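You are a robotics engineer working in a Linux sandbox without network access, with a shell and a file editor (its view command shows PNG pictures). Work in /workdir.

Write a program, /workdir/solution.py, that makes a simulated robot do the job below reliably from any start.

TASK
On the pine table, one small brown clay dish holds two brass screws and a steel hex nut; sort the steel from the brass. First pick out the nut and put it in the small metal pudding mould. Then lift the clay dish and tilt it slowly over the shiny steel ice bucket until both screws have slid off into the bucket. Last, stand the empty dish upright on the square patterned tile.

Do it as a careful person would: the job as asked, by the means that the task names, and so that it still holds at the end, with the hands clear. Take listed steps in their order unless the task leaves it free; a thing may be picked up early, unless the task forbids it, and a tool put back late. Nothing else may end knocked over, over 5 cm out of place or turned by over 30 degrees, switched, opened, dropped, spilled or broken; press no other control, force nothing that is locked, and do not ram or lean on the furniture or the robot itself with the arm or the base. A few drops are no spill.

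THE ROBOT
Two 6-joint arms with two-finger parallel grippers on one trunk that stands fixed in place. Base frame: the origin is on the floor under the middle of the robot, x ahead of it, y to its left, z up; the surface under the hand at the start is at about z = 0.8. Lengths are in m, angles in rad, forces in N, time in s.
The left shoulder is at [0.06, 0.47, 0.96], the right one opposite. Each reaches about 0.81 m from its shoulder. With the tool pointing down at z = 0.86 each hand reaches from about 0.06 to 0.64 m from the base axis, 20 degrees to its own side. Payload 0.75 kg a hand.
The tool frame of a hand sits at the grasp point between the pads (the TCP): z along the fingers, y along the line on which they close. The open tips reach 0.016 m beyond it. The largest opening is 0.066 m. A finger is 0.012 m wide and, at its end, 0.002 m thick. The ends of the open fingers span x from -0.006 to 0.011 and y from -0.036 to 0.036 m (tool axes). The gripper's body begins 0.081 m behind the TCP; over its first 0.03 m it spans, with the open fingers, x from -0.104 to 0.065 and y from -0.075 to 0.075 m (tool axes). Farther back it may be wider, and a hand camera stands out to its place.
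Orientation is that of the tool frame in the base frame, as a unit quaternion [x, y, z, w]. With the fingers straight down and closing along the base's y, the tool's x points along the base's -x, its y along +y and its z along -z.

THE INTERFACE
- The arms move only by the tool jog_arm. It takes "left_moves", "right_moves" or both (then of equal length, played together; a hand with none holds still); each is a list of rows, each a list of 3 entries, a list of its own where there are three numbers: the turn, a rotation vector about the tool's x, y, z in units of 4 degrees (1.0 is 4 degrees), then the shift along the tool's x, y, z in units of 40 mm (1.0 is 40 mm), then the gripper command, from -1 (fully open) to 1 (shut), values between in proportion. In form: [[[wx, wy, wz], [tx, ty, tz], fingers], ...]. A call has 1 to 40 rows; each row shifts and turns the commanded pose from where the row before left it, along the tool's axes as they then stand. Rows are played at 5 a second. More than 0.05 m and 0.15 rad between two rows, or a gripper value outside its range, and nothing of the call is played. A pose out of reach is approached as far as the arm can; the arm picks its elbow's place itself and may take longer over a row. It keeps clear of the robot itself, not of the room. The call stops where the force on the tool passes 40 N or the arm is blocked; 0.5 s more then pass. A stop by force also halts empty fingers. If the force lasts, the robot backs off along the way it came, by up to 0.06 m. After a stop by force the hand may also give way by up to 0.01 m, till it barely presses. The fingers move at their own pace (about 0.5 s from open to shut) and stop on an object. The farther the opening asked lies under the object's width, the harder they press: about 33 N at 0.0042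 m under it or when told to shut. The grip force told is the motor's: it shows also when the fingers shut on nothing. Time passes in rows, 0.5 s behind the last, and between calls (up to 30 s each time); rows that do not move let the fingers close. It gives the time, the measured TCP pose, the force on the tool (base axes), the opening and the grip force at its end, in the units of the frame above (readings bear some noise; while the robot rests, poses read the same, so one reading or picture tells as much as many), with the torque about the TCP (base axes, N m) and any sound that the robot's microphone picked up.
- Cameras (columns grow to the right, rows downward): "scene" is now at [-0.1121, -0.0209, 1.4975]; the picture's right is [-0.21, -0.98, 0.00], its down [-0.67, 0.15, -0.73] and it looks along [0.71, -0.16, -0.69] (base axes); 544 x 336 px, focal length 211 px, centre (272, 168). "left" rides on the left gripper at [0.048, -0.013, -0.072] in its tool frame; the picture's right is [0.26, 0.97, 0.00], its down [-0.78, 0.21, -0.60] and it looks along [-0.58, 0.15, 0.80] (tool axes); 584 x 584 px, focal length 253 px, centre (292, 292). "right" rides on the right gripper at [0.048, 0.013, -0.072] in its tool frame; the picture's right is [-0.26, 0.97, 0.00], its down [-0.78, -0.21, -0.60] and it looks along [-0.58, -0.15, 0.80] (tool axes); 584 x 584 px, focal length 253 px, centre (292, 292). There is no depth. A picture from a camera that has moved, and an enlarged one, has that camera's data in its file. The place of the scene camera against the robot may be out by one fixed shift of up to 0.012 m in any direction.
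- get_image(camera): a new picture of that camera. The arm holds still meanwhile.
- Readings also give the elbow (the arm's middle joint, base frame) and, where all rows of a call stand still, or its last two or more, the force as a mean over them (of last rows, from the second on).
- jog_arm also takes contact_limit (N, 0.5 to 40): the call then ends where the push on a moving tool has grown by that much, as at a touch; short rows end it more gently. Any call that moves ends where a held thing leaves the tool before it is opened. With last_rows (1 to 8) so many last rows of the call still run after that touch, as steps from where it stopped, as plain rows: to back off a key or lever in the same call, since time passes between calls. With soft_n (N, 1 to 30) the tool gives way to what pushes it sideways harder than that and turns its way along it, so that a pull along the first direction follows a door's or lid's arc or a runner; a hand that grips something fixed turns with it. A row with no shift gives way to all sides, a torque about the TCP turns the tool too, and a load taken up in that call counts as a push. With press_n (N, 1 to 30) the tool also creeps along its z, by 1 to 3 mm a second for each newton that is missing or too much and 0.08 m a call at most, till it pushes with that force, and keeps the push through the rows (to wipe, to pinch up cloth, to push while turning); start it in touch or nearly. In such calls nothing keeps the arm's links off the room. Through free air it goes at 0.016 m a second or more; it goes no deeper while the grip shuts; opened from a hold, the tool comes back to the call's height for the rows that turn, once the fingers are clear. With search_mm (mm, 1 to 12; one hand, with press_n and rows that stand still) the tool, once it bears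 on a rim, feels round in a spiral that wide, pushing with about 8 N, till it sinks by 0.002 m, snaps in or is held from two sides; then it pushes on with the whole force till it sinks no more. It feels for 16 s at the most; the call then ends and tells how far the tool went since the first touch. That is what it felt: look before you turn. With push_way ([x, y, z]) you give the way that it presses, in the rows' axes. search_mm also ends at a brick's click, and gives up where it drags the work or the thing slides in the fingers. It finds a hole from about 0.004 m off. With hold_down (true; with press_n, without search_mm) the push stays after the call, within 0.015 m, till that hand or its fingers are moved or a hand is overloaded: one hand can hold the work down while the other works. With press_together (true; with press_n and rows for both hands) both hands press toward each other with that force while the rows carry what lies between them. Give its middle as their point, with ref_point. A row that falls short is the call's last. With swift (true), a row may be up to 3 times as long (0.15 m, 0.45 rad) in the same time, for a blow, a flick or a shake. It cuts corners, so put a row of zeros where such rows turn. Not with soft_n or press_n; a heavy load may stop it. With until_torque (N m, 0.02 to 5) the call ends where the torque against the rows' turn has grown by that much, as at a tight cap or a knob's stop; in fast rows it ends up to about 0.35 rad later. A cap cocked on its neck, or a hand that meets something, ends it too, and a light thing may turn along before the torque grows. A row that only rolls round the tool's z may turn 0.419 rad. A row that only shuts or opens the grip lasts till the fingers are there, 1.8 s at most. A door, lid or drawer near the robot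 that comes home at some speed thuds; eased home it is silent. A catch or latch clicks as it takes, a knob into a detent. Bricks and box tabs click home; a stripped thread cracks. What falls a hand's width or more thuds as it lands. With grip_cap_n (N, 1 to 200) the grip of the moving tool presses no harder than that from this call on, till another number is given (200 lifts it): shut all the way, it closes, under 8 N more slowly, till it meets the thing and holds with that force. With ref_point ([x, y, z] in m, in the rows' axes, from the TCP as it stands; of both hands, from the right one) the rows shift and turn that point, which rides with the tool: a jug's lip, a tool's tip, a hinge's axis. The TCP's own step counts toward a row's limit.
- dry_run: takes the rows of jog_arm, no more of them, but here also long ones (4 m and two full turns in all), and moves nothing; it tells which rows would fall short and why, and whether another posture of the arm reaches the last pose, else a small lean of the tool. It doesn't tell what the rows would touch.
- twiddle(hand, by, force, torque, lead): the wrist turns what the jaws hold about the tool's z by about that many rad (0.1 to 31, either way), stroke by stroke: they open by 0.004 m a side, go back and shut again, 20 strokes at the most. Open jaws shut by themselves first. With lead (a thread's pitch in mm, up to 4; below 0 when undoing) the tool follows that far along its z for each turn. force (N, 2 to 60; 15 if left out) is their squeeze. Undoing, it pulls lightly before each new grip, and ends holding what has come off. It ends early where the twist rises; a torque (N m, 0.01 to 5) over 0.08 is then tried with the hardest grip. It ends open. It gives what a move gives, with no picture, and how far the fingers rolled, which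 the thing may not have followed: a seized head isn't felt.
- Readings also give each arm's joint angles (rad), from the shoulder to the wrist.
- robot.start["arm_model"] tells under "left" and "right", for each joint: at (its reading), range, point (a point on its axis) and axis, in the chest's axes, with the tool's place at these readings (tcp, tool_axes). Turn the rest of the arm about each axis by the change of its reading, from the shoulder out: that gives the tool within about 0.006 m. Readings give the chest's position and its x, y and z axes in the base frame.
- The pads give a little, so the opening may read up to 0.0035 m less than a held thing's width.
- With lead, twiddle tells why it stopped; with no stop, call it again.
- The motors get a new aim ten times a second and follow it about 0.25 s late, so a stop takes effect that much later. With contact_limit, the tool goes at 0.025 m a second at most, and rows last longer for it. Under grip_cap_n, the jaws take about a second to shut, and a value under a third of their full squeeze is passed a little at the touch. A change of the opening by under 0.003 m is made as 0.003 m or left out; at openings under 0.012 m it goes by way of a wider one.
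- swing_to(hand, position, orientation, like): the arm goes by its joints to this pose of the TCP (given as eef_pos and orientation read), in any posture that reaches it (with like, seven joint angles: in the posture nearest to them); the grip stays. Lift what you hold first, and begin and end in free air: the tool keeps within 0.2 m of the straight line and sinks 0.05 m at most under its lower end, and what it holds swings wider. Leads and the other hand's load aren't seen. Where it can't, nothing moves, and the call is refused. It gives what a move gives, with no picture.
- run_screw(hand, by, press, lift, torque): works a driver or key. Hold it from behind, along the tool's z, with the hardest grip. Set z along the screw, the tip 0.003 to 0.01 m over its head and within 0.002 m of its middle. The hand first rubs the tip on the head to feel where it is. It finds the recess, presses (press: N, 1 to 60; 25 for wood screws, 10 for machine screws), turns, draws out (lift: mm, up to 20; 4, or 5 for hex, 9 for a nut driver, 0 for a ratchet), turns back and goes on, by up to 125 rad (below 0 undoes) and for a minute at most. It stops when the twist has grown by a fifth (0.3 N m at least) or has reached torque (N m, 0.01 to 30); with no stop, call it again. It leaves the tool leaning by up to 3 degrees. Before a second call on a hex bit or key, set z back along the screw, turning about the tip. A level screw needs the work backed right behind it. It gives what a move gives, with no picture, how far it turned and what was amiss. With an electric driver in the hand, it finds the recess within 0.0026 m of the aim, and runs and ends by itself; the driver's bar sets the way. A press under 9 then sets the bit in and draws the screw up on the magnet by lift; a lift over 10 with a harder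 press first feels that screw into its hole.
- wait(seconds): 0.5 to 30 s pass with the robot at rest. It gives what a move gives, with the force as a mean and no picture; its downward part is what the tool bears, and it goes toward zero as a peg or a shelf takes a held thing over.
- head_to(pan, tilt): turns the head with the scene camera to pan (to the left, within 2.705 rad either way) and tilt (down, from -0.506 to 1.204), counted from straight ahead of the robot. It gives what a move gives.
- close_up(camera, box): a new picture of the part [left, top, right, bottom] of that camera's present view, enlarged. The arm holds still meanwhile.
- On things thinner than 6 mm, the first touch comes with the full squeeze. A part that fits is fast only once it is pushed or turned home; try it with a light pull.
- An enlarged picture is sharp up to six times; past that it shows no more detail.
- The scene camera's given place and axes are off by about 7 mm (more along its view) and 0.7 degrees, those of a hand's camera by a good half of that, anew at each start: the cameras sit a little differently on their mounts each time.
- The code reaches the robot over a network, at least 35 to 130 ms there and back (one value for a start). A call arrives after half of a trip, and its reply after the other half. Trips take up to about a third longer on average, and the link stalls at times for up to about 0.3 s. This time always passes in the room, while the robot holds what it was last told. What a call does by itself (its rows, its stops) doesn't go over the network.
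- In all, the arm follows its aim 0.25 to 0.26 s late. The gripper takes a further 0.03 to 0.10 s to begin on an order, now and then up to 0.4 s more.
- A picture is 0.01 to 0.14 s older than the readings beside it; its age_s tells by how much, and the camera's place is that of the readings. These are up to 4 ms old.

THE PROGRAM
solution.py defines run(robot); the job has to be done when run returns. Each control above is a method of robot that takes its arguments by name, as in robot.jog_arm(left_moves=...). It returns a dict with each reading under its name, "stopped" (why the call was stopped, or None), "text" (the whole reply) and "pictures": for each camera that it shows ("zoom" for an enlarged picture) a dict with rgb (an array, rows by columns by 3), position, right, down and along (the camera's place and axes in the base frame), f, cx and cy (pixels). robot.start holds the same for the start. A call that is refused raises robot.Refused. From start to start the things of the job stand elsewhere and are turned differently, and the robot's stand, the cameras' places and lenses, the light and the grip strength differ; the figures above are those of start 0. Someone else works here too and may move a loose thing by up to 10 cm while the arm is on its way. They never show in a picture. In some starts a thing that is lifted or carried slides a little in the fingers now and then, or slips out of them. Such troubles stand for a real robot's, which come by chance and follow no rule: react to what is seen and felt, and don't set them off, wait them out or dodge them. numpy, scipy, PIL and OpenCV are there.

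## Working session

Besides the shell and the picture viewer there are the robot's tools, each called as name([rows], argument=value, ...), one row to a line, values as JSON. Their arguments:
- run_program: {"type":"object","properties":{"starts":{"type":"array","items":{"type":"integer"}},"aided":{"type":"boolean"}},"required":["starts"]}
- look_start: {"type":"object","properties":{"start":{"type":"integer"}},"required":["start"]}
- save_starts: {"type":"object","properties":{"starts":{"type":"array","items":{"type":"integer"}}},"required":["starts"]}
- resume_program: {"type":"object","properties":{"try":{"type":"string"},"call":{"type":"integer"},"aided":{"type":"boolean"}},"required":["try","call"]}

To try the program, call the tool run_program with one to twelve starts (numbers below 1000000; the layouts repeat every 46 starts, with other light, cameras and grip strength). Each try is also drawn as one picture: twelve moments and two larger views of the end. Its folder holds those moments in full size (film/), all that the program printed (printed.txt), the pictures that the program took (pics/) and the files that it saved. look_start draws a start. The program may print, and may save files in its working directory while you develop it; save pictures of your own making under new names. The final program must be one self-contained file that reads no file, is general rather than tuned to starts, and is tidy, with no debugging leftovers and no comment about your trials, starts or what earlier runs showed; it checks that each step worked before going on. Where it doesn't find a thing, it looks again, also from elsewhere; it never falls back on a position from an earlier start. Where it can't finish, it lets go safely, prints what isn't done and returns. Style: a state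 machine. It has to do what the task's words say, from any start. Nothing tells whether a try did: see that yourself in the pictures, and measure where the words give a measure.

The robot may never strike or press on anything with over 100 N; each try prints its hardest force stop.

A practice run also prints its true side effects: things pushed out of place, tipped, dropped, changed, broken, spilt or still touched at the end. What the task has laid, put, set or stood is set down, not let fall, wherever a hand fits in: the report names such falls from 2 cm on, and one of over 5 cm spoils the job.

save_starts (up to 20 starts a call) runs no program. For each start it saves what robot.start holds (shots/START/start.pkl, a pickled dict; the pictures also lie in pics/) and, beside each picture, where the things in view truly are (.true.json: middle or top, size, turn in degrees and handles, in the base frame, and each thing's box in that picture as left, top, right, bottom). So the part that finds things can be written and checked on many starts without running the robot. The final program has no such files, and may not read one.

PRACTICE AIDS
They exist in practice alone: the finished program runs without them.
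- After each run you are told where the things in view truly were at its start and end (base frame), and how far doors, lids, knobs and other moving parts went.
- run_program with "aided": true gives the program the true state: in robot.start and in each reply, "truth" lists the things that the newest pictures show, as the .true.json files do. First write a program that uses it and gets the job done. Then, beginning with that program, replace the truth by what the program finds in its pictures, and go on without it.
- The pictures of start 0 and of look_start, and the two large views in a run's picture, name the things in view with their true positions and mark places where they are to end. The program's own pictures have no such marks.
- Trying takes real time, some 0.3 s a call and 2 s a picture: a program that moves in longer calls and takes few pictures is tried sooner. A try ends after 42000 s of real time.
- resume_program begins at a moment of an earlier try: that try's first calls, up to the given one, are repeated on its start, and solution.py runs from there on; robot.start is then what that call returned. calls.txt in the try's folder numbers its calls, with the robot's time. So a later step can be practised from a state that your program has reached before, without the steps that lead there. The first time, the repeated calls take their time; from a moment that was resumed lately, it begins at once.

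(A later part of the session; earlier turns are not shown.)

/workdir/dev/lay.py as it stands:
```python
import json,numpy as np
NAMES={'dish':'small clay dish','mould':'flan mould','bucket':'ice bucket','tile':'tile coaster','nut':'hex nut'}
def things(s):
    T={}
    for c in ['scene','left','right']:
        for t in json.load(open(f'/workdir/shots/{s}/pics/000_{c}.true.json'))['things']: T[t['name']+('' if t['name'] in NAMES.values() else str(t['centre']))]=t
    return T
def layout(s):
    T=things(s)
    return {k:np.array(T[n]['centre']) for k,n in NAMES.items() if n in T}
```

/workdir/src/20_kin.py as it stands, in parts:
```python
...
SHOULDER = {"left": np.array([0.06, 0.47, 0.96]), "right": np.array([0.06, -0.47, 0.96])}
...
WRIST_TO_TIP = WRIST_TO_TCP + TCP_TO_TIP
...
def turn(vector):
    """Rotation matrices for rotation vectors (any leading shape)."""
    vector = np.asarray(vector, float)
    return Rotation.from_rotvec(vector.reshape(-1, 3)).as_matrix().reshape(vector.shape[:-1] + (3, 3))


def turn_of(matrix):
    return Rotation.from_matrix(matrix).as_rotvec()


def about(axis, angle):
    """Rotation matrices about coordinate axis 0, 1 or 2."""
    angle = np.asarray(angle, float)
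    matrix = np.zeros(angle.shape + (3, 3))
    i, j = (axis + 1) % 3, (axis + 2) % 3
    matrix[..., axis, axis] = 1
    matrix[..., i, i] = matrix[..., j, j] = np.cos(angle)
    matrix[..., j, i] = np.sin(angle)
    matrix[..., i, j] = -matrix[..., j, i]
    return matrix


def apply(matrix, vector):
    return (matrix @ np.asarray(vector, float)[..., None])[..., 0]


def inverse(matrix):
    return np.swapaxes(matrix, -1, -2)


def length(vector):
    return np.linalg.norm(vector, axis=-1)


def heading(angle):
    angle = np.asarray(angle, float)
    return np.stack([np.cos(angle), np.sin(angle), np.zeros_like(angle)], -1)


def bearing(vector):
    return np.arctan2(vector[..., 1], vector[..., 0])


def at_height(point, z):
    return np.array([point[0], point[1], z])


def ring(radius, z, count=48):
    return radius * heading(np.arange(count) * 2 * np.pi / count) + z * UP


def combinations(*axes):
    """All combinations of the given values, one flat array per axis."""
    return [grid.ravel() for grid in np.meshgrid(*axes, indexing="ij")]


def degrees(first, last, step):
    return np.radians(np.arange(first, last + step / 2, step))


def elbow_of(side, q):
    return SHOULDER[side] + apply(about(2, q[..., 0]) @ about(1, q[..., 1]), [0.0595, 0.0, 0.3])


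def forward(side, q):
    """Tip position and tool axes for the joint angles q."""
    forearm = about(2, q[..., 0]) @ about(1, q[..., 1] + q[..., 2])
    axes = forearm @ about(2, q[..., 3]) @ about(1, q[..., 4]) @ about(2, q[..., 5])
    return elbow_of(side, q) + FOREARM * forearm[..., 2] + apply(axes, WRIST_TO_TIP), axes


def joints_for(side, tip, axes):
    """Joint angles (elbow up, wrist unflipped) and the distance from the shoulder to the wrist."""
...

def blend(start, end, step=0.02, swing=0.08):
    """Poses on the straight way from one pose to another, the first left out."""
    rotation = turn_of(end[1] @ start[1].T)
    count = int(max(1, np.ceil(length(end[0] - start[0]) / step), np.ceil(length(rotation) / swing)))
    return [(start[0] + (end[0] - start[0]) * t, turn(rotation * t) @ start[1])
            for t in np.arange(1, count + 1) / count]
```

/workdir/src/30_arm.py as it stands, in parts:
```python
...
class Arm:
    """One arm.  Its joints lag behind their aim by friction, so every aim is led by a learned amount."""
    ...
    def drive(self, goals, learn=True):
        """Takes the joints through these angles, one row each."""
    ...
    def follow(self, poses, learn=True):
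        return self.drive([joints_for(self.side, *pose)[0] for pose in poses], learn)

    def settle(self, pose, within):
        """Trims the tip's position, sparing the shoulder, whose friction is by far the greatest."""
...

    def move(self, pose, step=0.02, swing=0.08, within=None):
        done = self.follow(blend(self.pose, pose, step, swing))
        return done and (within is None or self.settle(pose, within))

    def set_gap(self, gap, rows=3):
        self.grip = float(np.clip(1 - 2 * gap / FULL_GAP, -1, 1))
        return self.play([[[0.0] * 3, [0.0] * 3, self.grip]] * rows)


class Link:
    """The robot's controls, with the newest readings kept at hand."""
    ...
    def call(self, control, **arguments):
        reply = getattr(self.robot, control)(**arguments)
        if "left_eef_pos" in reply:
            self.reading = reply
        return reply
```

```bash
cd /workdir; cat > src/50_plan.py <<'E'


# ---------------------------------------------------------------- planning

JOINT_LOW = np.array([-2.6, -1.7, 0.1, -2.8, 0.3, -2.7])
JOINT_HIGH = np.array([2.6, 1.17, 3.0, 2.8, 2.1, 2.7])
LONGEST_STRETCH = 0.592
NUT_GAP, RIM_GAP = 0.027, 0.026
WALL_LEAN = np.radians(14)
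YAWS = degrees(0, 350, 10)
TILTS = degrees(0, 120, 15)
RELAY_COST = 4.0


@dataclass
class Choice:
    """A way to do one step; an infinite cost says that there is none."""
    cost: float
    side: str = None
    pose: tuple = None
    details: tuple = None


def cheapest(choices):
    return min(choices, key=lambda choice: choice.cost, default=Choice(np.inf))


def other(side):
    return SIDES[1 - SIDES.index(side)]


def excess(value, free, scale):
    return (np.maximum(value - free, 0) / scale) ** 2


def finger_points(gap, backs):
    """The outer corners of both fingers at these distances behind the tip, in tool axes."""
    back, front, sign = combinations(backs, [0, 1], [-1, 1])
    x = np.where(front, 0.006 + 0.2 * back, -0.004 - 0.34 * back)
    return np.stack([x, sign * (gap / 2 + 0.0015 + 0.43 * back), -back], -1)


def body_balls(side, q, gap, hold=None):
    """Centres and radii of balls that stand for hand, forearm and a held dish."""
    fingers = finger_points(gap, [0.0, 0.006, 0.013, 0.022, 0.033, 0.047, 0.065])
    balls = [[*point, 0.0] for point in fingers]
    balls += [[x, y, -0.11, 0.018] for x in (-0.02, 0.012) for y in (-0.06, -0.02, 0.02, 0.06)]
    balls += [[0.05, 0, -0.102, 0.025], [-0.06, 0, -0.125, 0.03], [-0.09, 0, -0.125, 0.03], [0, 0, -0.16, 0.04]]
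    if hold is not None:
        shell = np.vstack([ring(0.051, 0.0, 12), ring(0.06, 0.03, 12), [[0, 0, 0]]])
        balls += [[*point, 0.0] for point in (shell - hold[0]) @ hold[1]]
    balls = np.array(balls)
    tip, axes = forward(side, q)
    wrist = tip - apply(axes, WRIST_TO_TIP)
    forearm = wrist[..., None, :] + np.linspace(0, 1, 6)[:, None] * (elbow_of(side, q) - wrist)[..., None, :]
    centres = np.concatenate([tip[..., None, :] + balls[:, :3] @ inverse(axes), forearm], -2)
    return centres, np.r_[balls[:, 3], np.full(6, 0.04)]


def clearance(balls, things):
    """The least room between the balls and the things, which are round and may be hollow."""
    centres, radii = balls
    least = np.full(centres.shape[:-2], 1.0)
    for kind, place in things.items():
        shape, offset = SHAPES[kind], centres - place
        r, z = length(offset[..., :2]), offset[..., 2]
        room = np.hypot(np.maximum(r - shape.reach, 0), np.maximum(z - shape.height, 0))
        room += np.minimum(np.maximum(r - shape.reach, z - shape.height), 0)
        if shape.hollow:
            room = np.maximum(room, np.interp(z, [0, shape.height], shape.hollow) - r)
        least = np.minimum(least, (room - radii).min(-1))
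    return least


def posture_cost(q, stretch):
    cost = excess(stretch, 0.53, 0.035) + excess(-q[..., 4], -0.65, 0.3) + excess(q[..., 4], 1.9, 0.3)
    cost += excess(np.abs(q[..., 5]), 1.2, 1.5)
    folded = (np.abs(q[..., 5]) > 2.0) & (q[..., 4] > 1.3)
    barred = (stretch > LONGEST_STRETCH) | (q < JOINT_LOW).any(-1) | (q > JOINT_HIGH).any(-1) | folded
    return np.where(barred, np.inf, cost)


def pose_cost(side, pose, gap, things, margin=0.008):
    """How awkward these poses are for the arm, and how near they bring it to the things and the table."""
    q, stretch = joints_for(side, *pose)
    cost = posture_cost(q, stretch)
    able = np.isfinite(cost)
    centres, radii = body_balls(side, q[able], gap)
    headroom = (centres[..., radii > 0, 2] - radii[radii > 0]).min(-1) - TABLE_Z
    room = np.minimum(clearance((centres, radii), things), headroom)
    cost[able] += np.where(room < margin, np.inf, excess(-room, -0.03, 0.015))
    return cost


def litter_room(pose, points, litter):
    """The least level distance from these tool points to small loose things."""
    if not len(litter):
        return np.full(pose[0].shape[:-1], 1.0)
    placed = pose[0][..., None, :] + points @ inverse(pose[1])
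    return cKDTree(litter[:, :2]).query(placed[..., :2])[0].min(-1)


def pitched(yaw, pitch):
    """Tool axes with the fingers down and closing across the yaw, the wrist leaning back by the pitch."""
    return about(2, yaw) @ about(1, np.pi - pitch)


def best_pose(side, cost, pose, *details):
    best = np.unravel_index(np.argmin(cost), cost.shape)
    return Choice(cost[best], side, (pose[0][best], pose[1][best]), tuple(detail[best] for detail in details))


def pinch(side, part, things, like=None):
    """A grip on a small part, with the finger ends on the ground beside it."""
    face, skew, pitch, shift = combinations(part.faces, degrees(-12, 12, 6), degrees(-30, 45, 5), [-0.002, 0, 0.002])
    axes = part.level @ pitched(face + skew - np.pi / 2, pitch)
    tip = part.place + shift[:, None] * axes[..., 1] + 0.005 * np.abs(np.sin(pitch))[:, None] * UP
    around = {kind: place for kind, place in things.items() if kind != part.inside}
    cost = pose_cost(side, (tip, axes), NUT_GAP, around) + (pitch / 0.5) ** 2 + (skew / 0.25) ** 2 + 50 * np.abs(shift)
    if part.inside:
        balls = body_balls(side, joints_for(side, tip, axes)[0], NUT_GAP)
        room = clearance(balls, {part.inside: things[part.inside]})
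        cost += np.where(room < 0.001, np.inf, excess(-room, -0.008, 0.004))
    sweep = np.vstack([finger_points(gap, [0.0, 0.006]) for gap in (NUT_GAP - 0.008, NUT_GAP)])
    sweep = np.vstack([sweep, sweep * [0, 1, 1]])
    cost += excess(-litter_room((tip, axes), sweep, part.litter), -0.005, 0.0025)
    if like is not None:
        cost += length(turn_of(axes @ like.T)) ** 2
    return best_pose(side, cost, (tip, axes))


def drop_in(side, things):
    """A pose in the mould from which the nut comes down gently."""
    yaw, pitch, height, shift = combinations(YAWS, degrees(0, 30, 5), [0.008, 0.012, 0.016], [0, 0.005, 0.01, 0.015])
    pose = things["mould"] + height[:, None] * UP + shift[:, None] * heading(yaw), pitched(yaw, pitch)
    around = {kind: place for kind, place in things.items() if kind != "mould"}
    cost = pose_cost(side, pose, 0.022, around) + (pitch / 0.5) ** 2 + (height / 0.012) ** 2
    room = clearance(body_balls(side, joints_for(side, *pose)[0], 0.022), {"mould": things["mould"]})
    cost += np.where(room < 0.003, np.inf, excess(-room, -0.007, 0.003))
    return best_pose(side, cost, pose)


def rim_holds(side):
    """Tool poses in the dish's frame that pinch its wall, and how much each is disliked."""
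    pitch, flip = combinations(degrees(-30, 30, 7.5), [1, -1])
    wall = about(1, WALL_LEAN)
    axes = wall @ about(0, pitch) @ pitched(flip * np.pi / 2, 0.0)
    tip = np.array([0.0537, 0.0, 0.023]) + axes[..., 2] * (0.0105 / np.cos(pitch))[:, None]
    in_view = (axes[:, 0, 1] < 0) == (side == "left")
    return (tip, axes), (pitch / 0.35) ** 2 + np.where(in_view, 0.0, 1.0)


def holding(hold, place, frame):
    """The tool pose that has a dish, held in this way, at this place and in these axes."""
    return place + apply(frame, hold[0]), frame @ hold[1]


def stand_costs(side, holds, place, things, litter=(), level=np.eye(3)):
    """Costs and poses, by hold and yaw, for a hand on the rim of a dish that stands at this place."""
    pose = holding((holds[0][:, None], holds[1][:, None]), place, level @ about(2, YAWS))
    cost = pose_cost(side, pose, RIM_GAP, {kind: at for kind, at in things.items() if kind != "dish"})
    inner = finger_points(RIM_GAP, [0.0, 0.006])
    return cost + excess(-litter_room(pose, np.vstack([inner, [[0, 0, 0]]]), litter), -0.006, 0.004), pose


def pour_poses(side, hold, bucket, lip, way, slack, tilt):
    """Tool poses that tip the dish towards the bearing `way` over the spot of its rim at the angle `lip`."""
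    lip, way, slack, tilt = np.broadcast_arrays(lip, way, slack, tilt)
    frame = about(2, way) @ about(1, tilt) @ about(2, -lip)
    edge = bucket + (SHAPES["bucket"].height + 0.02) * UP - 0.012 * heading(way)
    edge = edge + np.maximum(0.033 * np.cos(tilt) - 0.006 * np.sin(tilt), 0)[..., None] * UP
    edge = edge + 0.008 * np.maximum(np.cos(tilt), 0)[..., None] * UP
    early = np.clip(1 - tilt / np.radians(65), 0, 1)
    edge = edge + (slack * early)[..., None] * heading(bearing(SHOULDER[side] - bucket))
    return holding(hold, edge - apply(frame, 0.057 * heading(lip) + 0.033 * UP), frame)


def pour(side, hold, things):
    lip, way, slack = combinations(degrees(110, 250, 17.5), degrees(0, 345, 15), [0.0, 0.035, 0.07])
    pose = pour_poses(side, hold, things["bucket"], lip[:, None], way[:, None], slack[:, None], TILTS)
    q, stretch = joints_for(side, *pose)
    able = np.isfinite(posture_cost(q, stretch)).all(1) & (np.abs(np.diff(q, axis=1)).max((1, 2)) < 0.7)
    cost = np.full(len(lip), np.inf)
    around = {kind: place for kind, place in things.items() if kind != "dish"}
    cost[able] = pose_cost(side, (pose[0][able], pose[1][able]), 0.005, around, 0.012).max(1)
    cost += ((lip - np.pi) / 1.5) ** 2 + (slack / 0.1) ** 2
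    return best_pose(side, cost, (pose[0][:, 0], pose[1][:, 0]), lip, way, slack)


def raised(side, q, height):
    """The posture with the wrist brought up to this height, drawn in where the arm is too short."""
    tip, axes = forward(side, q)
    wrist = tip - apply(axes, WRIST_TO_TIP) - SHOULDER[side]
    longest = max(length(wrist), 0.56)
    wrist[2] += max(height - tip[2], 0)
    wrist[:2] *= min(1, np.sqrt(max(longest ** 2 - wrist[2] ** 2, 0.01)) / length(wrist[:2]))
    return joints_for(side, SHOULDER[side] + wrist + apply(axes, WRIST_TO_TIP), axes)[0]


def leg(side, start, end, step, hold):
    """Postures from one to another; a held dish is kept as level as it is at the two ends."""
    tips, axes = forward(side, np.array([start, end]))
    count = int(1.2 * max(length(tips[1] - tips[0]) / step, np.abs(end - start).max() / (4 * step))) + 1
    share = np.arange(1, count + 1)[:, None] / count
    share = (share + (1 - np.cos(np.pi * share)) / 2) / 2
    q = start + (end - start) * share
    if hold is None:
        return q
    normals = axes @ hold[1][2]
    tip, axes = forward(side, q)
    wanted = normals[0] + (normals[1] - normals[0]) * share
    righted = swing(axes @ hold[1][2], wanted / length(wanted)[:, None]) @ axes
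    return joints_for(side, tip + apply(righted - axes, WRIST_TO_TIP), righted)[0]


def route(side, start, goal, things, gap, hold=None):
    """Postures that lead to the goal pose: straight if that is clear, else over the top.  None if barred."""
    end = joints_for(side, *goal)[0]
    step = 0.035 if hold is None else 0.02
    room = min(0.025, clearance(body_balls(side, np.array([start, end]), gap, hold), things).min() - 0.002)
    heights = forward(side, np.array([start, end]))[0][:, 2]
    for height in [0.0, *np.arange(heights.min() + 0.02, 1.12, 0.02)]:
        stops = [start, raised(side, start, height), raised(side, end, height), end]
        legs = [leg(side, a, b, step, hold) for a, b in zip(stops, stops[1:]) if np.abs(b - a).max() > 0.001]
        path = np.vstack([start, *legs])
        centres, radii = body_balls(side, path, gap, hold)
        lowest = (centres[..., 2] - radii).min(-1)
        smooth = np.abs(np.diff(path, axis=0)).max(initial=0) < 0.4 and np.abs(path[:, 5]).max() < 2.95
        above = lowest.min() > min(lowest[0], lowest[-1], TABLE_Z + 0.04) - 0.003
        if smooth and above and clearance((centres, radii), things).min() > room:
            return path[1:]
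    return None
E
cat > src/10_head.py <<'E'
"""Sort the steel from the brass.

The nut goes from the clay dish into the pudding mould, the screws are poured into the ice bucket,
and the dish is stood on the tile.  The scene camera finds the things, a planner picks arm and
posture, the hand cameras steer the last centimetres, and a state machine checks every step.
"""
from dataclasses import dataclass, field

import cv2
import numpy as np
from scipy.ndimage import gaussian_filter1d
from scipy.spatial import cKDTree
from scipy.spatial.transform import Rotation

TABLE_Z = 0.8
UP = np.array([0.0, 0.0, 1.0])
SIDES = ("left", "right")


@dataclass(frozen=True)
class Shape:
    """A thing taken as round: its greatest radius, its height and its inner radii at foot and top."""
    reach: float
    height: float
    hollow: tuple = None


SHAPES = {
    "dish": Shape(0.06, 0.033, (0.044, 0.053)),
    "mould": Shape(0.039, 0.049, (0.025, 0.036)),
    "bucket": Shape(0.078, 0.118),
    "tile": Shape(0.064, 0.008),
}
DISH_FLOOR = 0.006
NUT_WIDTH, NUT_HEIGHT = 0.017, 0.008


@dataclass
class Part:
    """A small loose part: the point of the ground under its middle and the bearings of its gripping faces."""
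    place: np.ndarray
    faces: np.ndarray
    inside: str = None
    litter: np.ndarray = ()
    level: np.ndarray = field(default_factory=lambda: np.eye(3))
E
python - <<'E'
s=open('/workdir/src/20_kin.py').read()
s=s.replace('''def about(axis''','''def swing(first, second):
    """The shortest rotations that take the first unit vectors into the second."""
    axis = np.cross(first, second)
    sine = np.maximum(length(axis), 1e-12)
    return turn(axis * (np.arctan2(sine, (first * second).sum(-1)) / sine)[..., None])


def about(axis''')
s=s.replace("def blend(start, end, step=0.02, swing=0.08):","def blend(start, end, step, angle):").replace("length(rotation) / swing","length(rotation) / angle")
open('/workdir/src/20_kin.py','w').write(s)
E
cat > t10.py <<'E'
import sys,time;sys.path.insert(0,'dev')
from lay import *
for f in ['10_head','20_kin','50_plan']: exec(open(f'src/{f}.py').read())
D=np.degrees
for s in range(46):
    l=layout(s);t0=time.time()
    T={k:at_height(l[k],0.8) for k in SHAPES}
    d=T['dish'];lit=np.vstack([d+[-0.008,0.023+t,0.006] for t in np.linspace(-.02,.02,11)]+[d+[-0.001,-0.02+t,0.006] for t in np.linspace(-.02,.02,11)])
    nut=Part(d+[0.011,0,0.006],degrees(3,303,60),'dish',lit)
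    o='%2d'%s
    for side in SIDES:
        p=pinch(side,nut,T);m=drop_in(side,T)
        holds,dis=rim_holds(side)
        g=stand_costs(side,holds,d,T,lit)[0].min(1)+dis
        po=[pour(side,(holds[0][i],holds[1][i]),T) for i in range(len(dis))];pc=np.array([c.cost for c in po])
        t=stand_costs(side,holds,T['tile']+0.008*UP,{k:v for k,v in T.items() if k!='tile'})[0].min(1)
        i=np.argmin(g+pc) if np.isfinite((g+pc).min()) else np.argmin(dis+pc)
        o+=' | %s nut %4.1f(%2.0f) mould %4.1f grip %4.1f g+pour %4.1f p %4.1f'%(side[0],p.cost,D(np.arccos(-p.pose[1][2,2])),m.cost,g.min(),(g+pc).min(),(dis+pc).min())
        if side=='left': o+=' (b%3.0f f%d lip%3.0f sl%d) all %4.1f'%(-30+7.5*(i//2),i%2,D(po[i].details[0]),po[i].details[2]*100,(g+pc+t).min())
        else: o+=' tile %4.1f'%(t+dis).min()
    print(o.replace('inf','  -'))
print(time.time()-t0)
E
python t10.py
```

```text
 0 | l nut    -(30) mould  2.7 grip    - g+pour    - p  3.0 (b 15 f0 lip215 sl7) all    - | r nut  0.6(15) mould  1.7 grip  0.0 g+pour    - p    - tile  0.0
 1 | l nut  5.8(35) mould  1.7 grip  2.5 g+pour  3.0 p  1.3 (b 22 f0 lip198 sl3) all    - | r nut  6.7(40) mould    - grip  3.4 g+pour    - p    - tile  0.0
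 2 | l nut 12.3(45) mould  1.7 grip  4.1 g+pour  4.9 p  2.2 (b 30 f0 lip198 sl3) all    - | r nut  1.1(20) mould  5.6 grip  0.0 g+pour    - p    - tile  0.0
 3 | l nut  1.7(15) mould  1.7 grip  0.0 g+pour  0.3 p  0.3 (b  8 f0 lip180 sl0) all    - | r nut  3.2(35) mould    - grip  0.9 g+pour    - p    - tile  0.0
 4 | l nut  0.6(10) mould  1.7 grip  0.0 g+pour  0.3 p  0.3 (b  8 f0 lip198 sl0) all  0.3 | r nut    -(30) mould    - grip    - g+pour    - p    - tile  0.0
 5 | l nut  2.4(25) mould  1.7 grip  0.0 g+pour  0.3 p  0.3 (b  8 f0 lip198 sl0) all  3.4 | r nut    -(30) mould    - grip  4.7 g+pour    - p    - tile  0.0
 6 | l nut  8.5(40) mould  1.7 grip  2.8 g+pour  3.2 p  1.3 (b 30 f0 lip180 sl0) all    - | r nut  0.4(10) mould  5.4 grip  0.0 g+pour    - p    - tile  0.0
 7 | l nut  7.1(35) mould  1.7 grip  2.2 g+pour  2.8 p  1.4 (b 22 f0 lip198 sl3) all    - | r nut  1.6(30) mould    - grip  0.0 g+pour    - p    - tile  0.0
 8 | l nut  4.1(30) mould  1.7 grip  0.4 g+pour  1.0 p  1.0 (b 15 f0 lip198 sl0) all  5.2 | r nut  3.6(35) mould    - grip  1.5 g+pour    - p    - tile  0.0
 9 | l nut  3.4(30) mould  1.7 grip  0.4 g+pour  0.9 p  0.9 (b 15 f0 lip198 sl0) all    - | r nut  3.3(35) mould    - grip  1.2 g+pour    - p    - tile  0.0
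10 | l nut  2.1(25) mould  1.7 grip  0.0 g+pour  0.2 p  0.2 (b  8 f0 lip198 sl0) all  0.2 | r nut    -(30) mould    - grip    - g+pour    - p    - tile  0.0
11 | l nut  2.7(30) mould  2.0 grip  0.0 g+pour  0.4 p  0.4 (b  0 f0 lip215 sl3) all  0.7 | r nut    -(30) mould    - grip  4.8 g+pour    - p    - tile  0.0
12 | l nut  3.7(30) mould  2.2 grip  0.1 g+pour  0.4 p  0.4 (b  8 f0 lip198 sl3) all    - | r nut  1.9(30) mould    - grip  0.1 g+pour    - p    - tile  0.0
13 | l nut    -(30) mould  3.1 grip  6.4 g+pour  8.7 p  2.6 (b-22 f1 lip162 sl7) all    - | r nut  4.2(35) mould  3.3 grip  2.1 g+pour    - p    - tile  0.0
14 | l nut  7.3(35) mould  4.2 grip  2.4 g+pour  3.1 p  1.1 (b 15 f0 lip198 sl0) all    - | r nut  0.2( 5) mould  4.2 grip  0.0 g+pour  5.7 p  5.5 tile  0.0
15 | l nut 12.3(45) mould  1.7 grip  4.2 g+pour  4.9 p  2.2 (b 30 f0 lip198 sl3) all    - | r nut  1.1(20) mould  7.1 grip  0.0 g+pour    - p    - tile  0.0
16 | l nut  8.6(40) mould  1.7 grip  3.1 g+pour  3.7 p  1.8 (b 30 f0 lip198 sl0) all    - | r nut  1.3(25) mould    - grip  0.0 g+pour    - p    - tile  0.0
17 | l nut  5.9(35) mould  1.7 grip  1.5 g+pour  2.1 p  1.2 (b 22 f0 lip198 sl0) all    - | r nut  2.0(30) mould    - grip  0.2 g+pour    - p    - tile  0.0
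18 | l nut  3.7(30) mould  1.7 grip  0.1 g+pour  0.9 p  0.8 (b  0 f0 lip215 sl7) all  1.0 | r nut  4.6(35) mould    - grip  2.2 g+pour    - p    - tile  0.0
19 | l nut  4.5(30) mould  2.2 grip  0.7 g+pour  1.2 p  1.1 (b 15 f0 lip198 sl3) all  8.2 | r nut  3.1(35) mould    - grip  1.1 g+pour    - p    - tile  0.0
20 | l nut  4.0(30) mould  3.4 grip  0.4 g+pour  0.7 p  0.4 (b  8 f0 lip198 sl3) all    - | r nut  0.6(10) mould  5.0 grip  0.0 g+pour    - p    - tile  0.0
21 | l nut  3.4(25) mould  1.7 grip  0.2 g+pour  0.8 p  0.7 (b  8 f0 lip198 sl7) all  8.0 | r nut  7.3(40) mould    - grip  3.6 g+pour    - p    - tile  0.0
22 | l nut  2.8(30) mould  1.7 grip  0.0 g+pour  0.9 p  0.9 (b 15 f0 lip198 sl3) all  3.4 | r nut    -(30) mould    - grip    - g+pour    - p    - tile  0.2
23 | l nut    -(30) mould  1.7 grip    - g+pour    - p  3.3 (b 15 f0 lip215 sl7) all    - | r nut  0.4(10) mould  2.2 grip  0.0 g+pour    - p    - tile  0.0
24 | l nut  4.4(30) mould  2.3 grip  0.6 g+pour  0.9 p  0.5 (b 15 f0 lip198 sl0) all    - | r nut  0.7(15) mould  4.3 grip  0.0 g+pour    - p    - tile  0.0
25 | l nut  4.3(30) mould  3.2 grip  0.5 g+pour  1.1 p  1.1 (b 15 f0 lip198 sl3) all  5.0 | r nut  3.3(35) mould    - grip  1.3 g+pour    - p    - tile  0.0
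26 | l nut  2.4(30) mould  1.7 grip  0.0 g+pour  0.9 p  0.9 (b 15 f0 lip198 sl3) all  4.5 | r nut    -(30) mould    - grip    - g+pour    - p    - tile  2.0
27 | l nut    -(30) mould  2.9 grip    - g+pour    - p  5.5 (b 30 f0 lip198 sl7) all    - | r nut  1.2(25) mould    - grip  0.0 g+pour    - p    - tile  0.0
28 | l nut  4.2(30) mould  1.7 grip  0.5 g+pour  1.1 p  1.0 (b 15 f0 lip198 sl0) all    - | r nut  3.4(35) mould    - grip  1.4 g+pour    - p    - tile  0.0
29 | l nut  9.6(40) mould  1.7 grip  3.9 g+pour  3.9 p  0.8 (b 30 f0 lip180 sl0) all    - | r nut  1.1(20) mould  3.9 grip  0.0 g+pour    - p    - tile  0.0
30 | l nut    -(30) mould  1.7 grip    - g+pour    - p  3.4 (b 30 f0 lip198 sl3) all    - | r nut  2.3(30) mould  4.0 grip  0.6 g+pour    - p    - tile  0.0
31 | l nut  3.6(30) mould  1.7 grip  0.0 g+pour  0.7 p  0.7 (b  8 f0 lip198 sl7) all  5.0 | r nut  5.6(35) mould    - grip  3.0 g+pour    - p    - tile  0.0
32 | l nut  5.8(35) mould  2.3 grip  2.5 g+pour  3.4 p  1.5 (b 30 f0 lip180 sl7) all    - | r nut  5.1(35) mould    - grip  2.8 g+pour    - p    - tile  0.0
33 | l nut  1.4(15) mould  1.7 grip  0.0 g+pour  0.2 p  0.2 (b  8 f0 lip180 sl0) all  3.7 | r nut  3.0(35) mould    - grip  0.7 g+pour    - p    - tile  0.0
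34 | l nut  1.9(25) mould  1.7 grip  0.0 g+pour  0.9 p  0.9 (b 15 f0 lip198 sl0) all  1.2 | r nut    -(30) mould    - grip    - g+pour    - p    - tile  0.0
35 | l nut  3.7(30) mould  1.7 grip  0.1 g+pour  0.9 p  0.8 (b 15 f0 lip198 sl0) all    - | r nut  4.4(35) mould    - grip  2.1 g+pour    - p    - tile  0.0
36 | l nut  9.9(45) mould  1.7 grip  3.9 g+pour  4.9 p  2.6 (b 30 f0 lip198 sl3) all    - | r nut  3.5(35) mould    - grip  1.6 g+pour    - p    - tile  0.0
37 | l nut  5.5(35) mould  1.7 grip  2.3 g+pour  3.0 p  2.0 (b 22 f0 lip198 sl3) all  5.0 | r nut    -(30) mould    - grip    - g+pour    - p    - tile  0.0
38 | l nut  2.3(25) mould  1.7 grip  0.0 g+pour  0.4 p  0.4 (b  8 f0 lip198 sl3) all  2.4 | r nut    -(30) mould    - grip  6.4 g+pour    - p    - tile  0.0
39 | l nut  4.0(25) mould  1.7 grip  1.6 g+pour  2.1 p  0.4 (b 15 f0 lip180 sl3) all    - | r nut  1.8(30) mould  2.1 grip  0.1 g+pour    - p    - tile  0.0
40 | l nut  4.3(30) mould  1.9 grip  0.5 g+pour  1.4 p  1.3 (b 15 f0 lip198 sl7) all    - | r nut    -(30) mould    - grip    - g+pour    - p    - tile  0.0
41 | l nut  7.3(35) mould  1.7 grip  2.6 g+pour  3.5 p  2.2 (b 22 f0 lip198 sl7) all    - | r nut  6.8(40) mould    - grip  3.5 g+pour    - p    - tile  0.0
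42 | l nut  3.4(30) mould  1.7 grip  0.0 g+pour  0.9 p  0.9 (b 15 f0 lip198 sl3) all  3.7 | r nut    -(30) mould    - grip    - g+pour    - p    - tile  0.0
43 | l nut  7.2(40) mould  1.7 grip  1.3 g+pour  1.8 p  1.0 (b 15 f0 lip198 sl3) all  5.6 | r nut  2.3(30) mould    - grip  0.5 g+pour    - p    - tile  0.0
44 | l nut  3.8(30) mould  1.7 grip  0.1 g+pour  1.1 p  1.1 (b  8 f0 lip215 sl3) all  5.0 | r nut    -(30) mould    - grip    - g+pour    - p    - tile  0.0
45 | l nut  6.4(35) mould  1.7 grip  1.8 g+pour  2.4 p  1.3 (b 22 f0 lip198 sl3) all    - | r nut  1.8(30) mould    - grip  0.1 g+pour    - p    - tile  0.0
0.28405022621154785
```

```bash
cd /workdir; python - <<'E'
s=open('src/30_arm.py').read()
s=s.replace('''    def move(self, pose, step=0.02, swing=0.08, within=None):
        done = self.follow(blend(self.pose, pose, step, swing))
        return done and (within is None or self.settle(pose, within))
''','''    def glide(self, pose, step=0.008, learn=True):
        return self.follow(blend(self.pose, pose, step, 0.06), learn)
''')
open('src/30_arm.py','w').write(s)
E
cat > dev/e7.py <<'E'
import pickle
LOG=open('log.txt','w')
def P(*a): print(*a,file=LOG,flush=True)
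NAMES={'dish':'small clay dish','mould':'flan mould','bucket':'ice bucket','tile':'tile coaster'}
def tr(r,n): return [t for t in r['truth'] if t['name']==n]
def run(robot):
    link=Link(robot);arms={s:Arm(link,s) for s in SIDES};data=[('start',None,robot.start,robot.start)]
    def park(side,T):
        a=arms[side];goal=(np.array([0.30,SHOULDER[side][1],1.15]),pitched(0.,0.))
        p=route(side,a.q,goal,T,a.gap)
        if p is None: P('no route park');return
        if len(p): a.drive(p)
    for s in SIDES: park(s,{})
    link.call('head_to',pan=0.0,tilt=0.85)
    def shot(name,cam,box=None):
        r=link.call('get_image',camera=cam) if box is None else link.call('close_up',camera=cam,box=box)
        rd={k:v for k,v in link.reading.items() if k not in('pictures','truth')}
        data.append((name,cam,rd,r));return r
    r=shot('full','scene');c=r['pictures']['scene']
    T={k:at_height(tr(r,n)[0]['centre'],0.8) for k,n in NAMES.items()}
    shot('wide','scene',[136,84,408,252])
    for k in T:
        d=T[k]+UP*SHAPES[k].height/2-c['position'];u=c['cx']+c['f']*(d@c['right'])/(d@c['along']);v=c['cy']+c['f']*(d@c['down'])/(d@c['along'])
        shot(k,'scene',[int(u-45),int(v-28),int(u+46),int(v+28)])
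    d=T['dish'];lit=np.vstack([d+[-0.008,0.023+t,0.006] for t in np.linspace(-.02,.02,11)]+[d+[-0.001,-0.02+t,0.006] for t in np.linspace(-.02,.02,11)])
    nut=Part(d+[0.011,0,0.006],degrees(3,303,60),'dish',lit)
    def visit(name,side,pose,ups,gap):
        a=arms[side];a.set_gap(gap)
        for i,up in enumerate(ups):
            goal=(pose[0]+UP*up,pose[1])
            if i==0:
                p=route(side,a.q,goal,T,gap)
                if p is None: P('no route',name);return
                ok=a.drive(p)
            else: ok=a.glide(goal)
            e0=(a.pose[0]-goal[0])*1000;t0=link.reading['clock']
            a.settle(goal,0.0015)
            P(name,side,up,ok,e0.round(1),((a.pose[0]-goal[0])*1000).round(1),round(link.reading['clock']-t0,1),'st %.3f'%joints_for(side,*goal)[1],link.reading[side+'_wrist_force'])
            shot(f'{name}{up}',side)
        a.glide((pose[0]+UP*ups[0],pose[1]))
    for side in SIDES:
        p=pinch(side,nut,T)
        if p.cost<10: visit('nut',side,p.pose,[0.05,0.022],NUT_GAP)
        holds,dis=rim_holds(side);cost,pose=stand_costs(side,holds,d,T,lit);g=best_pose(side,cost+dis[:,None],pose)
        if g.cost<5: visit('rim',side,g.pose,[0.045],RIM_GAP)
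        m=drop_in(side,T)
        if m.cost<6: visit('mould',side,m.pose,[0.09,0.06],0.016)
        park(side,T)
    pickle.dump(data,open('log.pkl','wb'))
E
cat src/10_head.py src/20_kin.py src/30_arm.py src/50_plan.py dev/e7.py > solution.py; python -c "import solution"
```

```text
(no output)
```

run_program(starts=[1,7,13,23,27,34,37,41], aided=true)

```text
start 1: the program ran to its end; ended at 67 s after 51 calls; force stops 0; side effects: none; picture: runs/011_start1/film.png
truly, at the start (base frame, m): flan mould middle [0.37, 0.162, 0.824], turned 179.0 degrees; small clay dish middle [0.576, 0.01, 0.817], turned 90.0 degrees; ice bucket middle [0.604, 0.222, 0.859], turned -2.0 degrees; tile coaster middle [0.517, -0.137, 0.804], turned 55.0 degrees
truly, at the end (base frame, m): hex nut middle [0.587, 0.01, 0.81], turned 93.0 degrees; flan mould middle [0.37, 0.162, 0.824], turned 179.0 degrees; small clay dish middle [0.576, 0.01, 0.817], turned 90.0 degrees; ice bucket middle [0.604, 0.222, 0.859], turned -2.0 degrees; brass screw middle [0.568, 0.033, 0.81], turned 89.0 degrees; brass screw middle [0.575, -0.01, 0.81], turned 96.0 degrees; tile coaster middle [0.517, -0.137, 0.804], turned 55.0 degrees
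truly, parts that move: olive pitter lever turns from 0 (shut) to 80 (open) degrees: -0 at the start, -0 to -0 on the way, -0 at the end

start 7: the program ran to its end; ended at 78 s after 54 calls; force stops 0; side effects: none; picture: runs/011_start7/film.png
truly, at the start (base frame, m): hex nut middle [0.531, -0.036, 0.81], turned 93.0 degrees; flan mould middle [0.342, 0.244, 0.824], turned -40.0 degrees; small clay dish middle [0.52, -0.037, 0.817], turned 90.0 degrees; ice bucket middle [0.56, 0.133, 0.859], turned 90.0 degrees; brass screw middle [0.512, -0.014, 0.81], turned 89.0 degrees; brass screw middle [0.519, -0.057, 0.81], turned 96.0 degrees; tile coaster middle [0.486, -0.309, 0.804], turned 108.0 degrees
truly, at the end (base frame, m): hex nut middle [0.531, -0.036, 0.81], turned 93.0 degrees; flan mould middle [0.342, 0.244, 0.824], turned -40.0 degrees; small clay dish middle [0.52, -0.037, 0.817], turned 90.0 degrees; ice bucket middle [0.528, 0.22, 0.859], turned 91.0 degrees; brass screw middle [0.519, -0.057, 0.81], turned 96.0 degrees; tile coaster middle [0.486, -0.309, 0.804], turned 108.0 degrees

start 13: the program ran to its end; ended at 71 s after 48 calls; force stops 0; side effects: none; picture: runs/011_start13/film.png
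truly, at the start (base frame, m): hex nut middle [0.581, -0.017, 0.81], turned 93.0 degrees; flan mould middle [0.449, 0.003, 0.824], turned -93.0 degrees; small clay dish middle [0.57, -0.017, 0.817], turned 90.0 degrees; ice bucket middle [0.61, 0.153, 0.859], turned 90.0 degrees; brass screw middle [0.562, 0.006, 0.81], turned 89.0 degrees; brass screw middle [0.569, -0.037, 0.81], turned 96.0 degrees; tile coaster middle [0.459, -0.197, 0.804], turned 172.0 degrees
truly, at the end (base frame, m): hex nut middle [0.581, -0.017, 0.81], turned 93.0 degrees; flan mould middle [0.449, 0.003, 0.824], turned -93.0 degrees; small clay dish middle [0.57, -0.017, 0.817], turned 90.0 degrees; ice bucket middle [0.61, 0.153, 0.859], turned 90.0 degrees; brass screw middle [0.562, 0.006, 0.81], turned 89.0 degrees; brass screw middle [0.569, -0.037, 0.81], turned 96.0 degrees; tile coaster middle [0.459, -0.197, 0.804], turned 172.0 degrees

start 23: the program ran to its end; ended at 62 s after 51 calls; force stops 0; side effects: none; picture: runs/011_start23/film.png
truly, at the start (base frame, m): hex nut middle [0.531, -0.157, 0.81], turned 93.0 degrees; flan mould middle [0.37, 0.023, 0.824], turned -71.0 degrees; small clay dish middle [0.52, -0.157, 0.817], turned 90.0 degrees; ice bucket middle [0.565, 0.041, 0.859], turned 87.0 degrees; brass screw middle [0.512, -0.134, 0.81], turned 89.0 degrees; brass screw middle [0.519, -0.177, 0.81], turned 96.0 degrees; tile coaster middle [0.52, -0.415, 0.804], turned 45.0 degrees
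truly, at the end (base frame, m): hex nut middle [0.531, -0.157, 0.81], turned 93.0 degrees; flan mould middle [0.381, 0.089, 0.824], turned -70.0 degrees; small clay dish middle [0.52, -0.157, 0.817], turned 90.0 degrees; ice bucket middle [0.565, 0.041, 0.859], turned 87.0 degrees; brass screw middle [0.512, -0.134, 0.81], turned 89.0 degrees; brass screw middle [0.519, -0.177, 0.81], turned 96.0 degrees; tile coaster middle [0.52, -0.415, 0.804], turned 45.0 degrees

start 27: the program ran to its end; ended at 51 s after 40 calls; force stops 0; side effects: none; picture: runs/011_start27/film.png
truly, at the start (base frame, m): hex nut middle [0.581, -0.126, 0.81], turned 93.0 degrees; flan mould middle [0.488, 0.119, 0.824], turned -56.0 degrees; small clay dish middle [0.57, -0.126, 0.817], turned 90.0 degrees; ice bucket middle [0.61, 0.044, 0.859], turned 90.0 degrees; brass screw middle [0.569, -0.146, 0.81], turned 96.0 degrees; tile coaster middle [0.435, -0.285, 0.804], turned 69.0 degrees
truly, at the end (base frame, m): hex nut middle [0.581, -0.126, 0.81], turned 93.0 degrees; flan mould middle [0.488, 0.119, 0.824], turned -56.0 degrees; small clay dish middle [0.57, -0.126, 0.817], turned 90.0 degrees; ice bucket middle [0.61, 0.044, 0.859], turned 90.0 degrees; brass screw middle [0.562, -0.103, 0.81], turned 89.0 degrees; brass screw middle [0.569, -0.146, 0.81], turned 96.0 degrees; tile coaster middle [0.435, -0.285, 0.804], turned 69.0 degrees

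start 34: the program ran to its end; ended at 41 s after 35 calls; force stops 0; side effects: none; picture: runs/011_start34/film.png
truly, at the start (base frame, m): hex nut middle [0.581, 0.168, 0.81], turned 93.0 degrees; flan mould middle [0.396, 0.398, 0.824], turned 163.0 degrees; small clay dish middle [0.57, 0.168, 0.817], turned 90.0 degrees; ice bucket middle [0.61, 0.338, 0.859], turned 90.0 degrees; brass screw middle [0.562, 0.191, 0.81], turned 89.0 degrees; tile coaster middle [0.477, -0.041, 0.804], turned -119.0 degrees
truly, at the end (base frame, m): hex nut middle [0.581, 0.168, 0.81], turned 93.0 degrees; flan mould middle [0.396, 0.398, 0.824], turned 163.0 degrees; small clay dish middle [0.57, 0.168, 0.817], turned 90.0 degrees; ice bucket middle [0.61, 0.338, 0.859], turned 90.0 degrees; brass screw middle [0.569, 0.148, 0.81], turned 96.0 degrees; tile coaster middle [0.477, -0.041, 0.804], turned -119.0 degrees

start 37: the program ran to its end; ended at 48 s after 39 calls; force stops 0; side effects: none; picture: runs/011_start37/film.png
truly, at the start (base frame, m): flan mould middle [0.424, 0.335, 0.824], turned 79.0 degrees; small clay dish middle [0.614, 0.06, 0.817], turned 90.0 degrees; ice bucket middle [0.65, 0.268, 0.859], turned 102.0 degrees; tile coaster middle [0.509, -0.083, 0.804], turned 87.0 degrees
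truly, at the end (base frame, m): hex nut middle [0.625, 0.06, 0.81], turned 93.0 degrees; flan mould middle [0.424, 0.335, 0.824], turned 79.0 degrees; small clay dish middle [0.614, 0.06, 0.817], turned 90.0 degrees; ice bucket middle [0.65, 0.268, 0.859], turned 102.0 degrees; brass screw middle [0.606, 0.083, 0.81], turned 89.0 degrees; brass screw middle [0.613, 0.04, 0.81], turned 96.0 degrees; tile coaster middle [0.509, -0.083, 0.804], turned 87.0 degrees

start 41: the program ran to its end; ended at 94 s after 68 calls; force stops 3, the hardest at 40 N; side effects: none; picture: runs/011_start41/film.png
truly, at the start (base frame, m): hex nut middle [0.589, 0.01, 0.81], turned 93.0 degrees; flan mould middle [0.453, 0.31, 0.824], turned 176.0 degrees; small clay dish middle [0.578, 0.01, 0.817], turned 90.0 degrees; ice bucket middle [0.618, 0.18, 0.859], turned 90.0 degrees; brass screw middle [0.57, 0.033, 0.81], turned 89.0 degrees; brass screw middle [0.577, -0.01, 0.81], turned 96.0 degrees; tile coaster middle [0.544, -0.246, 0.804], turned -121.0 degrees
truly, at the end (base frame, m): flan mould middle [0.453, 0.31, 0.824], turned 176.0 degrees; small clay dish middle [0.578, 0.01, 0.817], turned 90.0 degrees; ice bucket middle [0.618, 0.18, 0.859], turned 90.0 degrees; tile coaster middle [0.544, -0.246, 0.804], turned -121.0 degrees
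```

```bash
cd /workdir; for s in 1 13 41; do echo == $s; cat runs/011_start$s/log.txt; done; cat > dev/data.py <<'E'
import pickle,glob
def load(pattern):
    for f in sorted(glob.glob(pattern)):
        yield f.split('/')[-2],pickle.load(open(f,'rb'))
E
python - <<'E'
import sys;sys.path.insert(0,'dev')
from data import *
for n,d in load('runs/011_start[72]*/log.pkl'):
    for name,cam,rd,r in d:
        print(n,name,cam,rd['clock'],[(t['name'][:5],t['centre'][:2]) for t in r['truth'] if t['name'] in('ice bucket','flan mould')])
E
```

```text
== 1
nut left 0.05 True [-1.7 -2.   0.5] [ 0.9 -0.3  0.1] 3.9 st 0.587 [8.7, -8.6, 5.4]
nut left 0.022 True [ 0.7 -0.7 -2.9] [ 0.4  0.5 -1.2] 1.0 st 0.584 [-22.0, 20.9, -0.5]
rim left 0.045 True [ 0.4  0.9 -0.9] [ 0.4  0.9 -0.9] 0.0 st 0.574 [4.0, -4.6, 6.0]
mould left 0.09 True [ 0.7 -1.   1.6] [-0.7  1.1 -0.2] 1.0 st 0.441 [12.1, -13.1, -1.4]
mould left 0.06 True [1.3 0.8 3.9] [ 0.1  0.8 -0.6] 1.0 st 0.432 [2.2, -0.8, 6.1]
nut right 0.05 True [-1.  -3.  -9.6] [ 0.4 -0.2 -0. ] 0.9 st 0.586 [5.8, 4.3, -6.3]
nut right 0.022 True [1.1 0.9 1.5] [-0.8 -0.2 -4.3] 4.8 st 0.583 [10.4, 10.6, 4.3]
rim right 0.045 True [ 0.2 -2.  -0.4] [ 0.8 -0.4  0.8] 1.0 st 0.572 [0.1, 0.1, 3.8]
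== 13
mould left 0.09 True [-2.3 -3.2  0.8] [-0.2 -0.1  0.4] 3.1 st 0.567 [-3.0, 2.2, 0.5]
mould left 0.06 True [ 0.6 -0.6  4.8] [ 1.   0.7 -0.8] 1.0 st 0.560 [1.5, -2.3, 5.5]
nut right 0.05 True [-1.9  1.9  0.4] [-0.7  1.1  0.1] 3.1 st 0.575 [-11.1, -9.4, 2.0]
nut right 0.022 True [-1.3  0.8 -1. ] [ 0.4  0.4 -1.2] 2.0 st 0.572 [-16.4, -13.7, 0.9]
rim right 0.045 True [3.9 0.1 1. ] [ 0.8 -0.8 -0.3] 1.0 st 0.577 [-21.2, -21.2, -1.9]
mould right 0.09 True [ 0.5 -1.3 -1. ] [-0.4  0.2 -1.2] 4.1 st 0.571 [6.4, 7.2, -5.4]
mould right 0.06 True [ 0.1 -2.4  3.1] [ 0.3  0.4 -0.5] 1.0 st 0.564 [3.6, 3.7, 5.8]
== 41
nut left 0.05 True [-1.3 -3.5  0.7] [ 1.2 -1.2  2.3] 5.7 st 0.594 [1.1, -1.9, 0.8]
nut left 0.022 False [ 2.3 -1.4 31.7] [0.5 0.3 0.4] 2.3 st 0.591 [5.1, -6.9, 5.3]
rim left 0.045 True [-2.2  2.4 -2.9] [ 0.3 -0.7  1.5] 5.2 st 0.576 [4.3, -4.5, 4.3]
mould left 0.09 True [-0.   1.8  0.2] [ 0.1 -0.7 -1.1] 2.1 st 0.425 [-13.2, 7.3, -3.0]
mould left 0.06 True [-2.7  0.4 -0.7] [-0.4 -0.5 -0.8] 2.1 st 0.415 [-1.7, -0.3, 5.9]
nut right 0.05 True [-2.2  4.1 -5.1] [2.4 2.2 3.5] 5.4 st 0.587 [2.3, 2.4, 1.3]
nut right 0.022 True [ 1.7 -0.4 15.5] [-2.7 -0.1  0.3] 5.3 st 0.584 [-22.7, -23.7, 2.2]
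rim right 0.045 True [-1.  -0.7 -2.6] [ 1.1 -0.4  0.4] 5.2 st 0.574 [16.8, 14.3, -2.6]
011_start23 start None 0.0 [('flan ', [0.37, 0.023]), ('ice b', [0.565, 0.041])]
011_start23 full scene 4.7 [('flan ', [0.37, 0.023]), ('ice b', [0.565, 0.041])]
011_start23 wide scene 4.7 [('flan ', [0.37, 0.023]), ('ice b', [0.565, 0.041])]
011_start23 dish scene 4.7 [('flan ', [0.37, 0.023]), ('ice b', [0.565, 0.041])]
011_start23 mould scene 4.7 [('flan ', [0.37, 0.023]), ('ice b', [0.565, 0.041])]
011_start23 bucket scene 4.7 [('flan ', [0.37, 0.023]), ('ice b', [0.565, 0.041])]
011_start23 tile scene 4.7 [('flan ', [0.37, 0.023]), ('ice b', [0.565, 0.041])]
011_start23 mould0.09 left 14.0 [('flan ', [0.381, 0.089]), ('ice b', [0.565, 0.041])]
011_start23 mould0.06 left 17.5 [('flan ', [0.381, 0.089]), ('ice b', [0.565, 0.041])]
011_start23 nut0.05 right 33.4 [('flan ', [0.381, 0.089]), ('ice b', [0.565, 0.041])]
011_start23 nut0.022 right 39.8 [('flan ', [0.381, 0.089]), ('ice b', [0.565, 0.041])]
011_start23 rim0.045 right 46.4 [('flan ', [0.381, 0.089]), ('ice b', [0.565, 0.041])]
011_start23 mould0.09 right 51.9 [('flan ', [0.381, 0.089]), ('ice b', [0.565, 0.041])]
011_start23 mould0.06 right 55.5 [('flan ', [0.381, 0.089]), ('ice b', [0.565, 0.041])]
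011_start27 start None 0.0 [('flan ', [0.488, 0.119]), ('ice b', [0.61, 0.044])]
011_start27 full scene 4.7 [('flan ', [0.488, 0.119]), ('ice b', [0.61, 0.044])]
011_start27 wide scene 4.7 [('flan ', [0.488, 0.119]), ('ice b', [0.61, 0.044])]
011_start27 dish scene 4.7 [('flan ', [0.488, 0.119]), ('ice b', [0.61, 0.044])]
011_start27 mould scene 4.7 [('flan ', [0.488, 0.119]), ('ice b', [0.61, 0.044])]
011_start27 bucket scene 4.7 [('flan ', [0.488, 0.119]), ('ice b', [0.61, 0.044])]
011_start27 tile scene 4.7 [('flan ', [0.488, 0.119]), ('ice b', [0.61, 0.044])]
011_start27 mould0.09 left 11.8 [('flan ', [0.488, 0.119]), ('ice b', [0.61, 0.044])]
011_start27 mould0.06 left 18.3 [('flan ', [0.488, 0.119]), ('ice b', [0.61, 0.044])]
011_start27 nut0.05 right 34.9 [('flan ', [0.488, 0.119]), ('ice b', [0.61, 0.044])]
011_start27 nut0.022 right 37.5 [('flan ', [0.488, 0.119]), ('ice b', [0.61, 0.044])]
011_start27 rim0.045 right 45.3 [('flan ', [0.488, 0.119]), ('ice b', [0.61, 0.044])]
011_start7 start None 0.0 [('flan ', [0.342, 0.244]), ('ice b', [0.56, 0.133])]
011_start7 full scene 7.9 [('flan ', [0.342, 0.244]), ('ice b', [0.56, 0.133])]
011_start7 wide scene 7.9 [('flan ', [0.342, 0.244]), ('ice b', [0.56, 0.133])]
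011_start7 dish scene 7.9 [('flan ', [0.342, 0.244]), ('ice b', [0.56, 0.133])]
011_start7 mould scene 7.9 [('flan ', [0.342, 0.244]), ('ice b', [0.56, 0.133])]
011_start7 bucket scene 7.9 [('flan ', [0.342, 0.244]), ('ice b', [0.56, 0.133])]
011_start7 tile scene 7.9 [('flan ', [0.342, 0.244]), ('ice b', [0.56, 0.133])]
011_start7 nut0.05 left 20.9 [('flan ', [0.342, 0.244]), ('ice b', [0.528, 0.22])]
011_start7 nut0.022 left 23.7 [('flan ', [0.342, 0.244]), ('ice b', [0.528, 0.22])]
011_start7 rim0.045 left 34.7 [('flan ', [0.342, 0.244]), ('ice b', [0.528, 0.22])]
011_start7 mould0.09 left 40.3 [('flan ', [0.342, 0.244]), ('ice b', [0.528, 0.22])]
011_start7 mould0.06 left 43.1 [('flan ', [0.342, 0.244]), ('ice b', [0.528, 0.22])]
011_start7 nut0.05 right 58.8 [('flan ', [0.342, 0.244]), ('ice b', [0.528, 0.22])]
011_start7 nut0.022 right 61.6 [('flan ', [0.342, 0.244]), ('ice b', [0.528, 0.22])]
011_start7 rim0.045 right 71.3 [('flan ', [0.342, 0.244]), ('ice b', [0.528, 0.22])]
```

```bash
cd /workdir; python - <<'E'
import sys;sys.path.insert(0,'dev')
from data import *
import numpy as np,cv2
ims=[]
for n,d in load('runs/011_start*/log.pkl'):
    for name,cam,rd,r in d:
        if name=='wide': ims.append(r['pictures']['zoom']['rgb'][...,::-1])
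ims=ims[:6]
cv2.imwrite('v/a.png',np.vstack([np.hstack(ims[i:i+3]) for i in (0,3)]))
E
```

```text
(no output)
```

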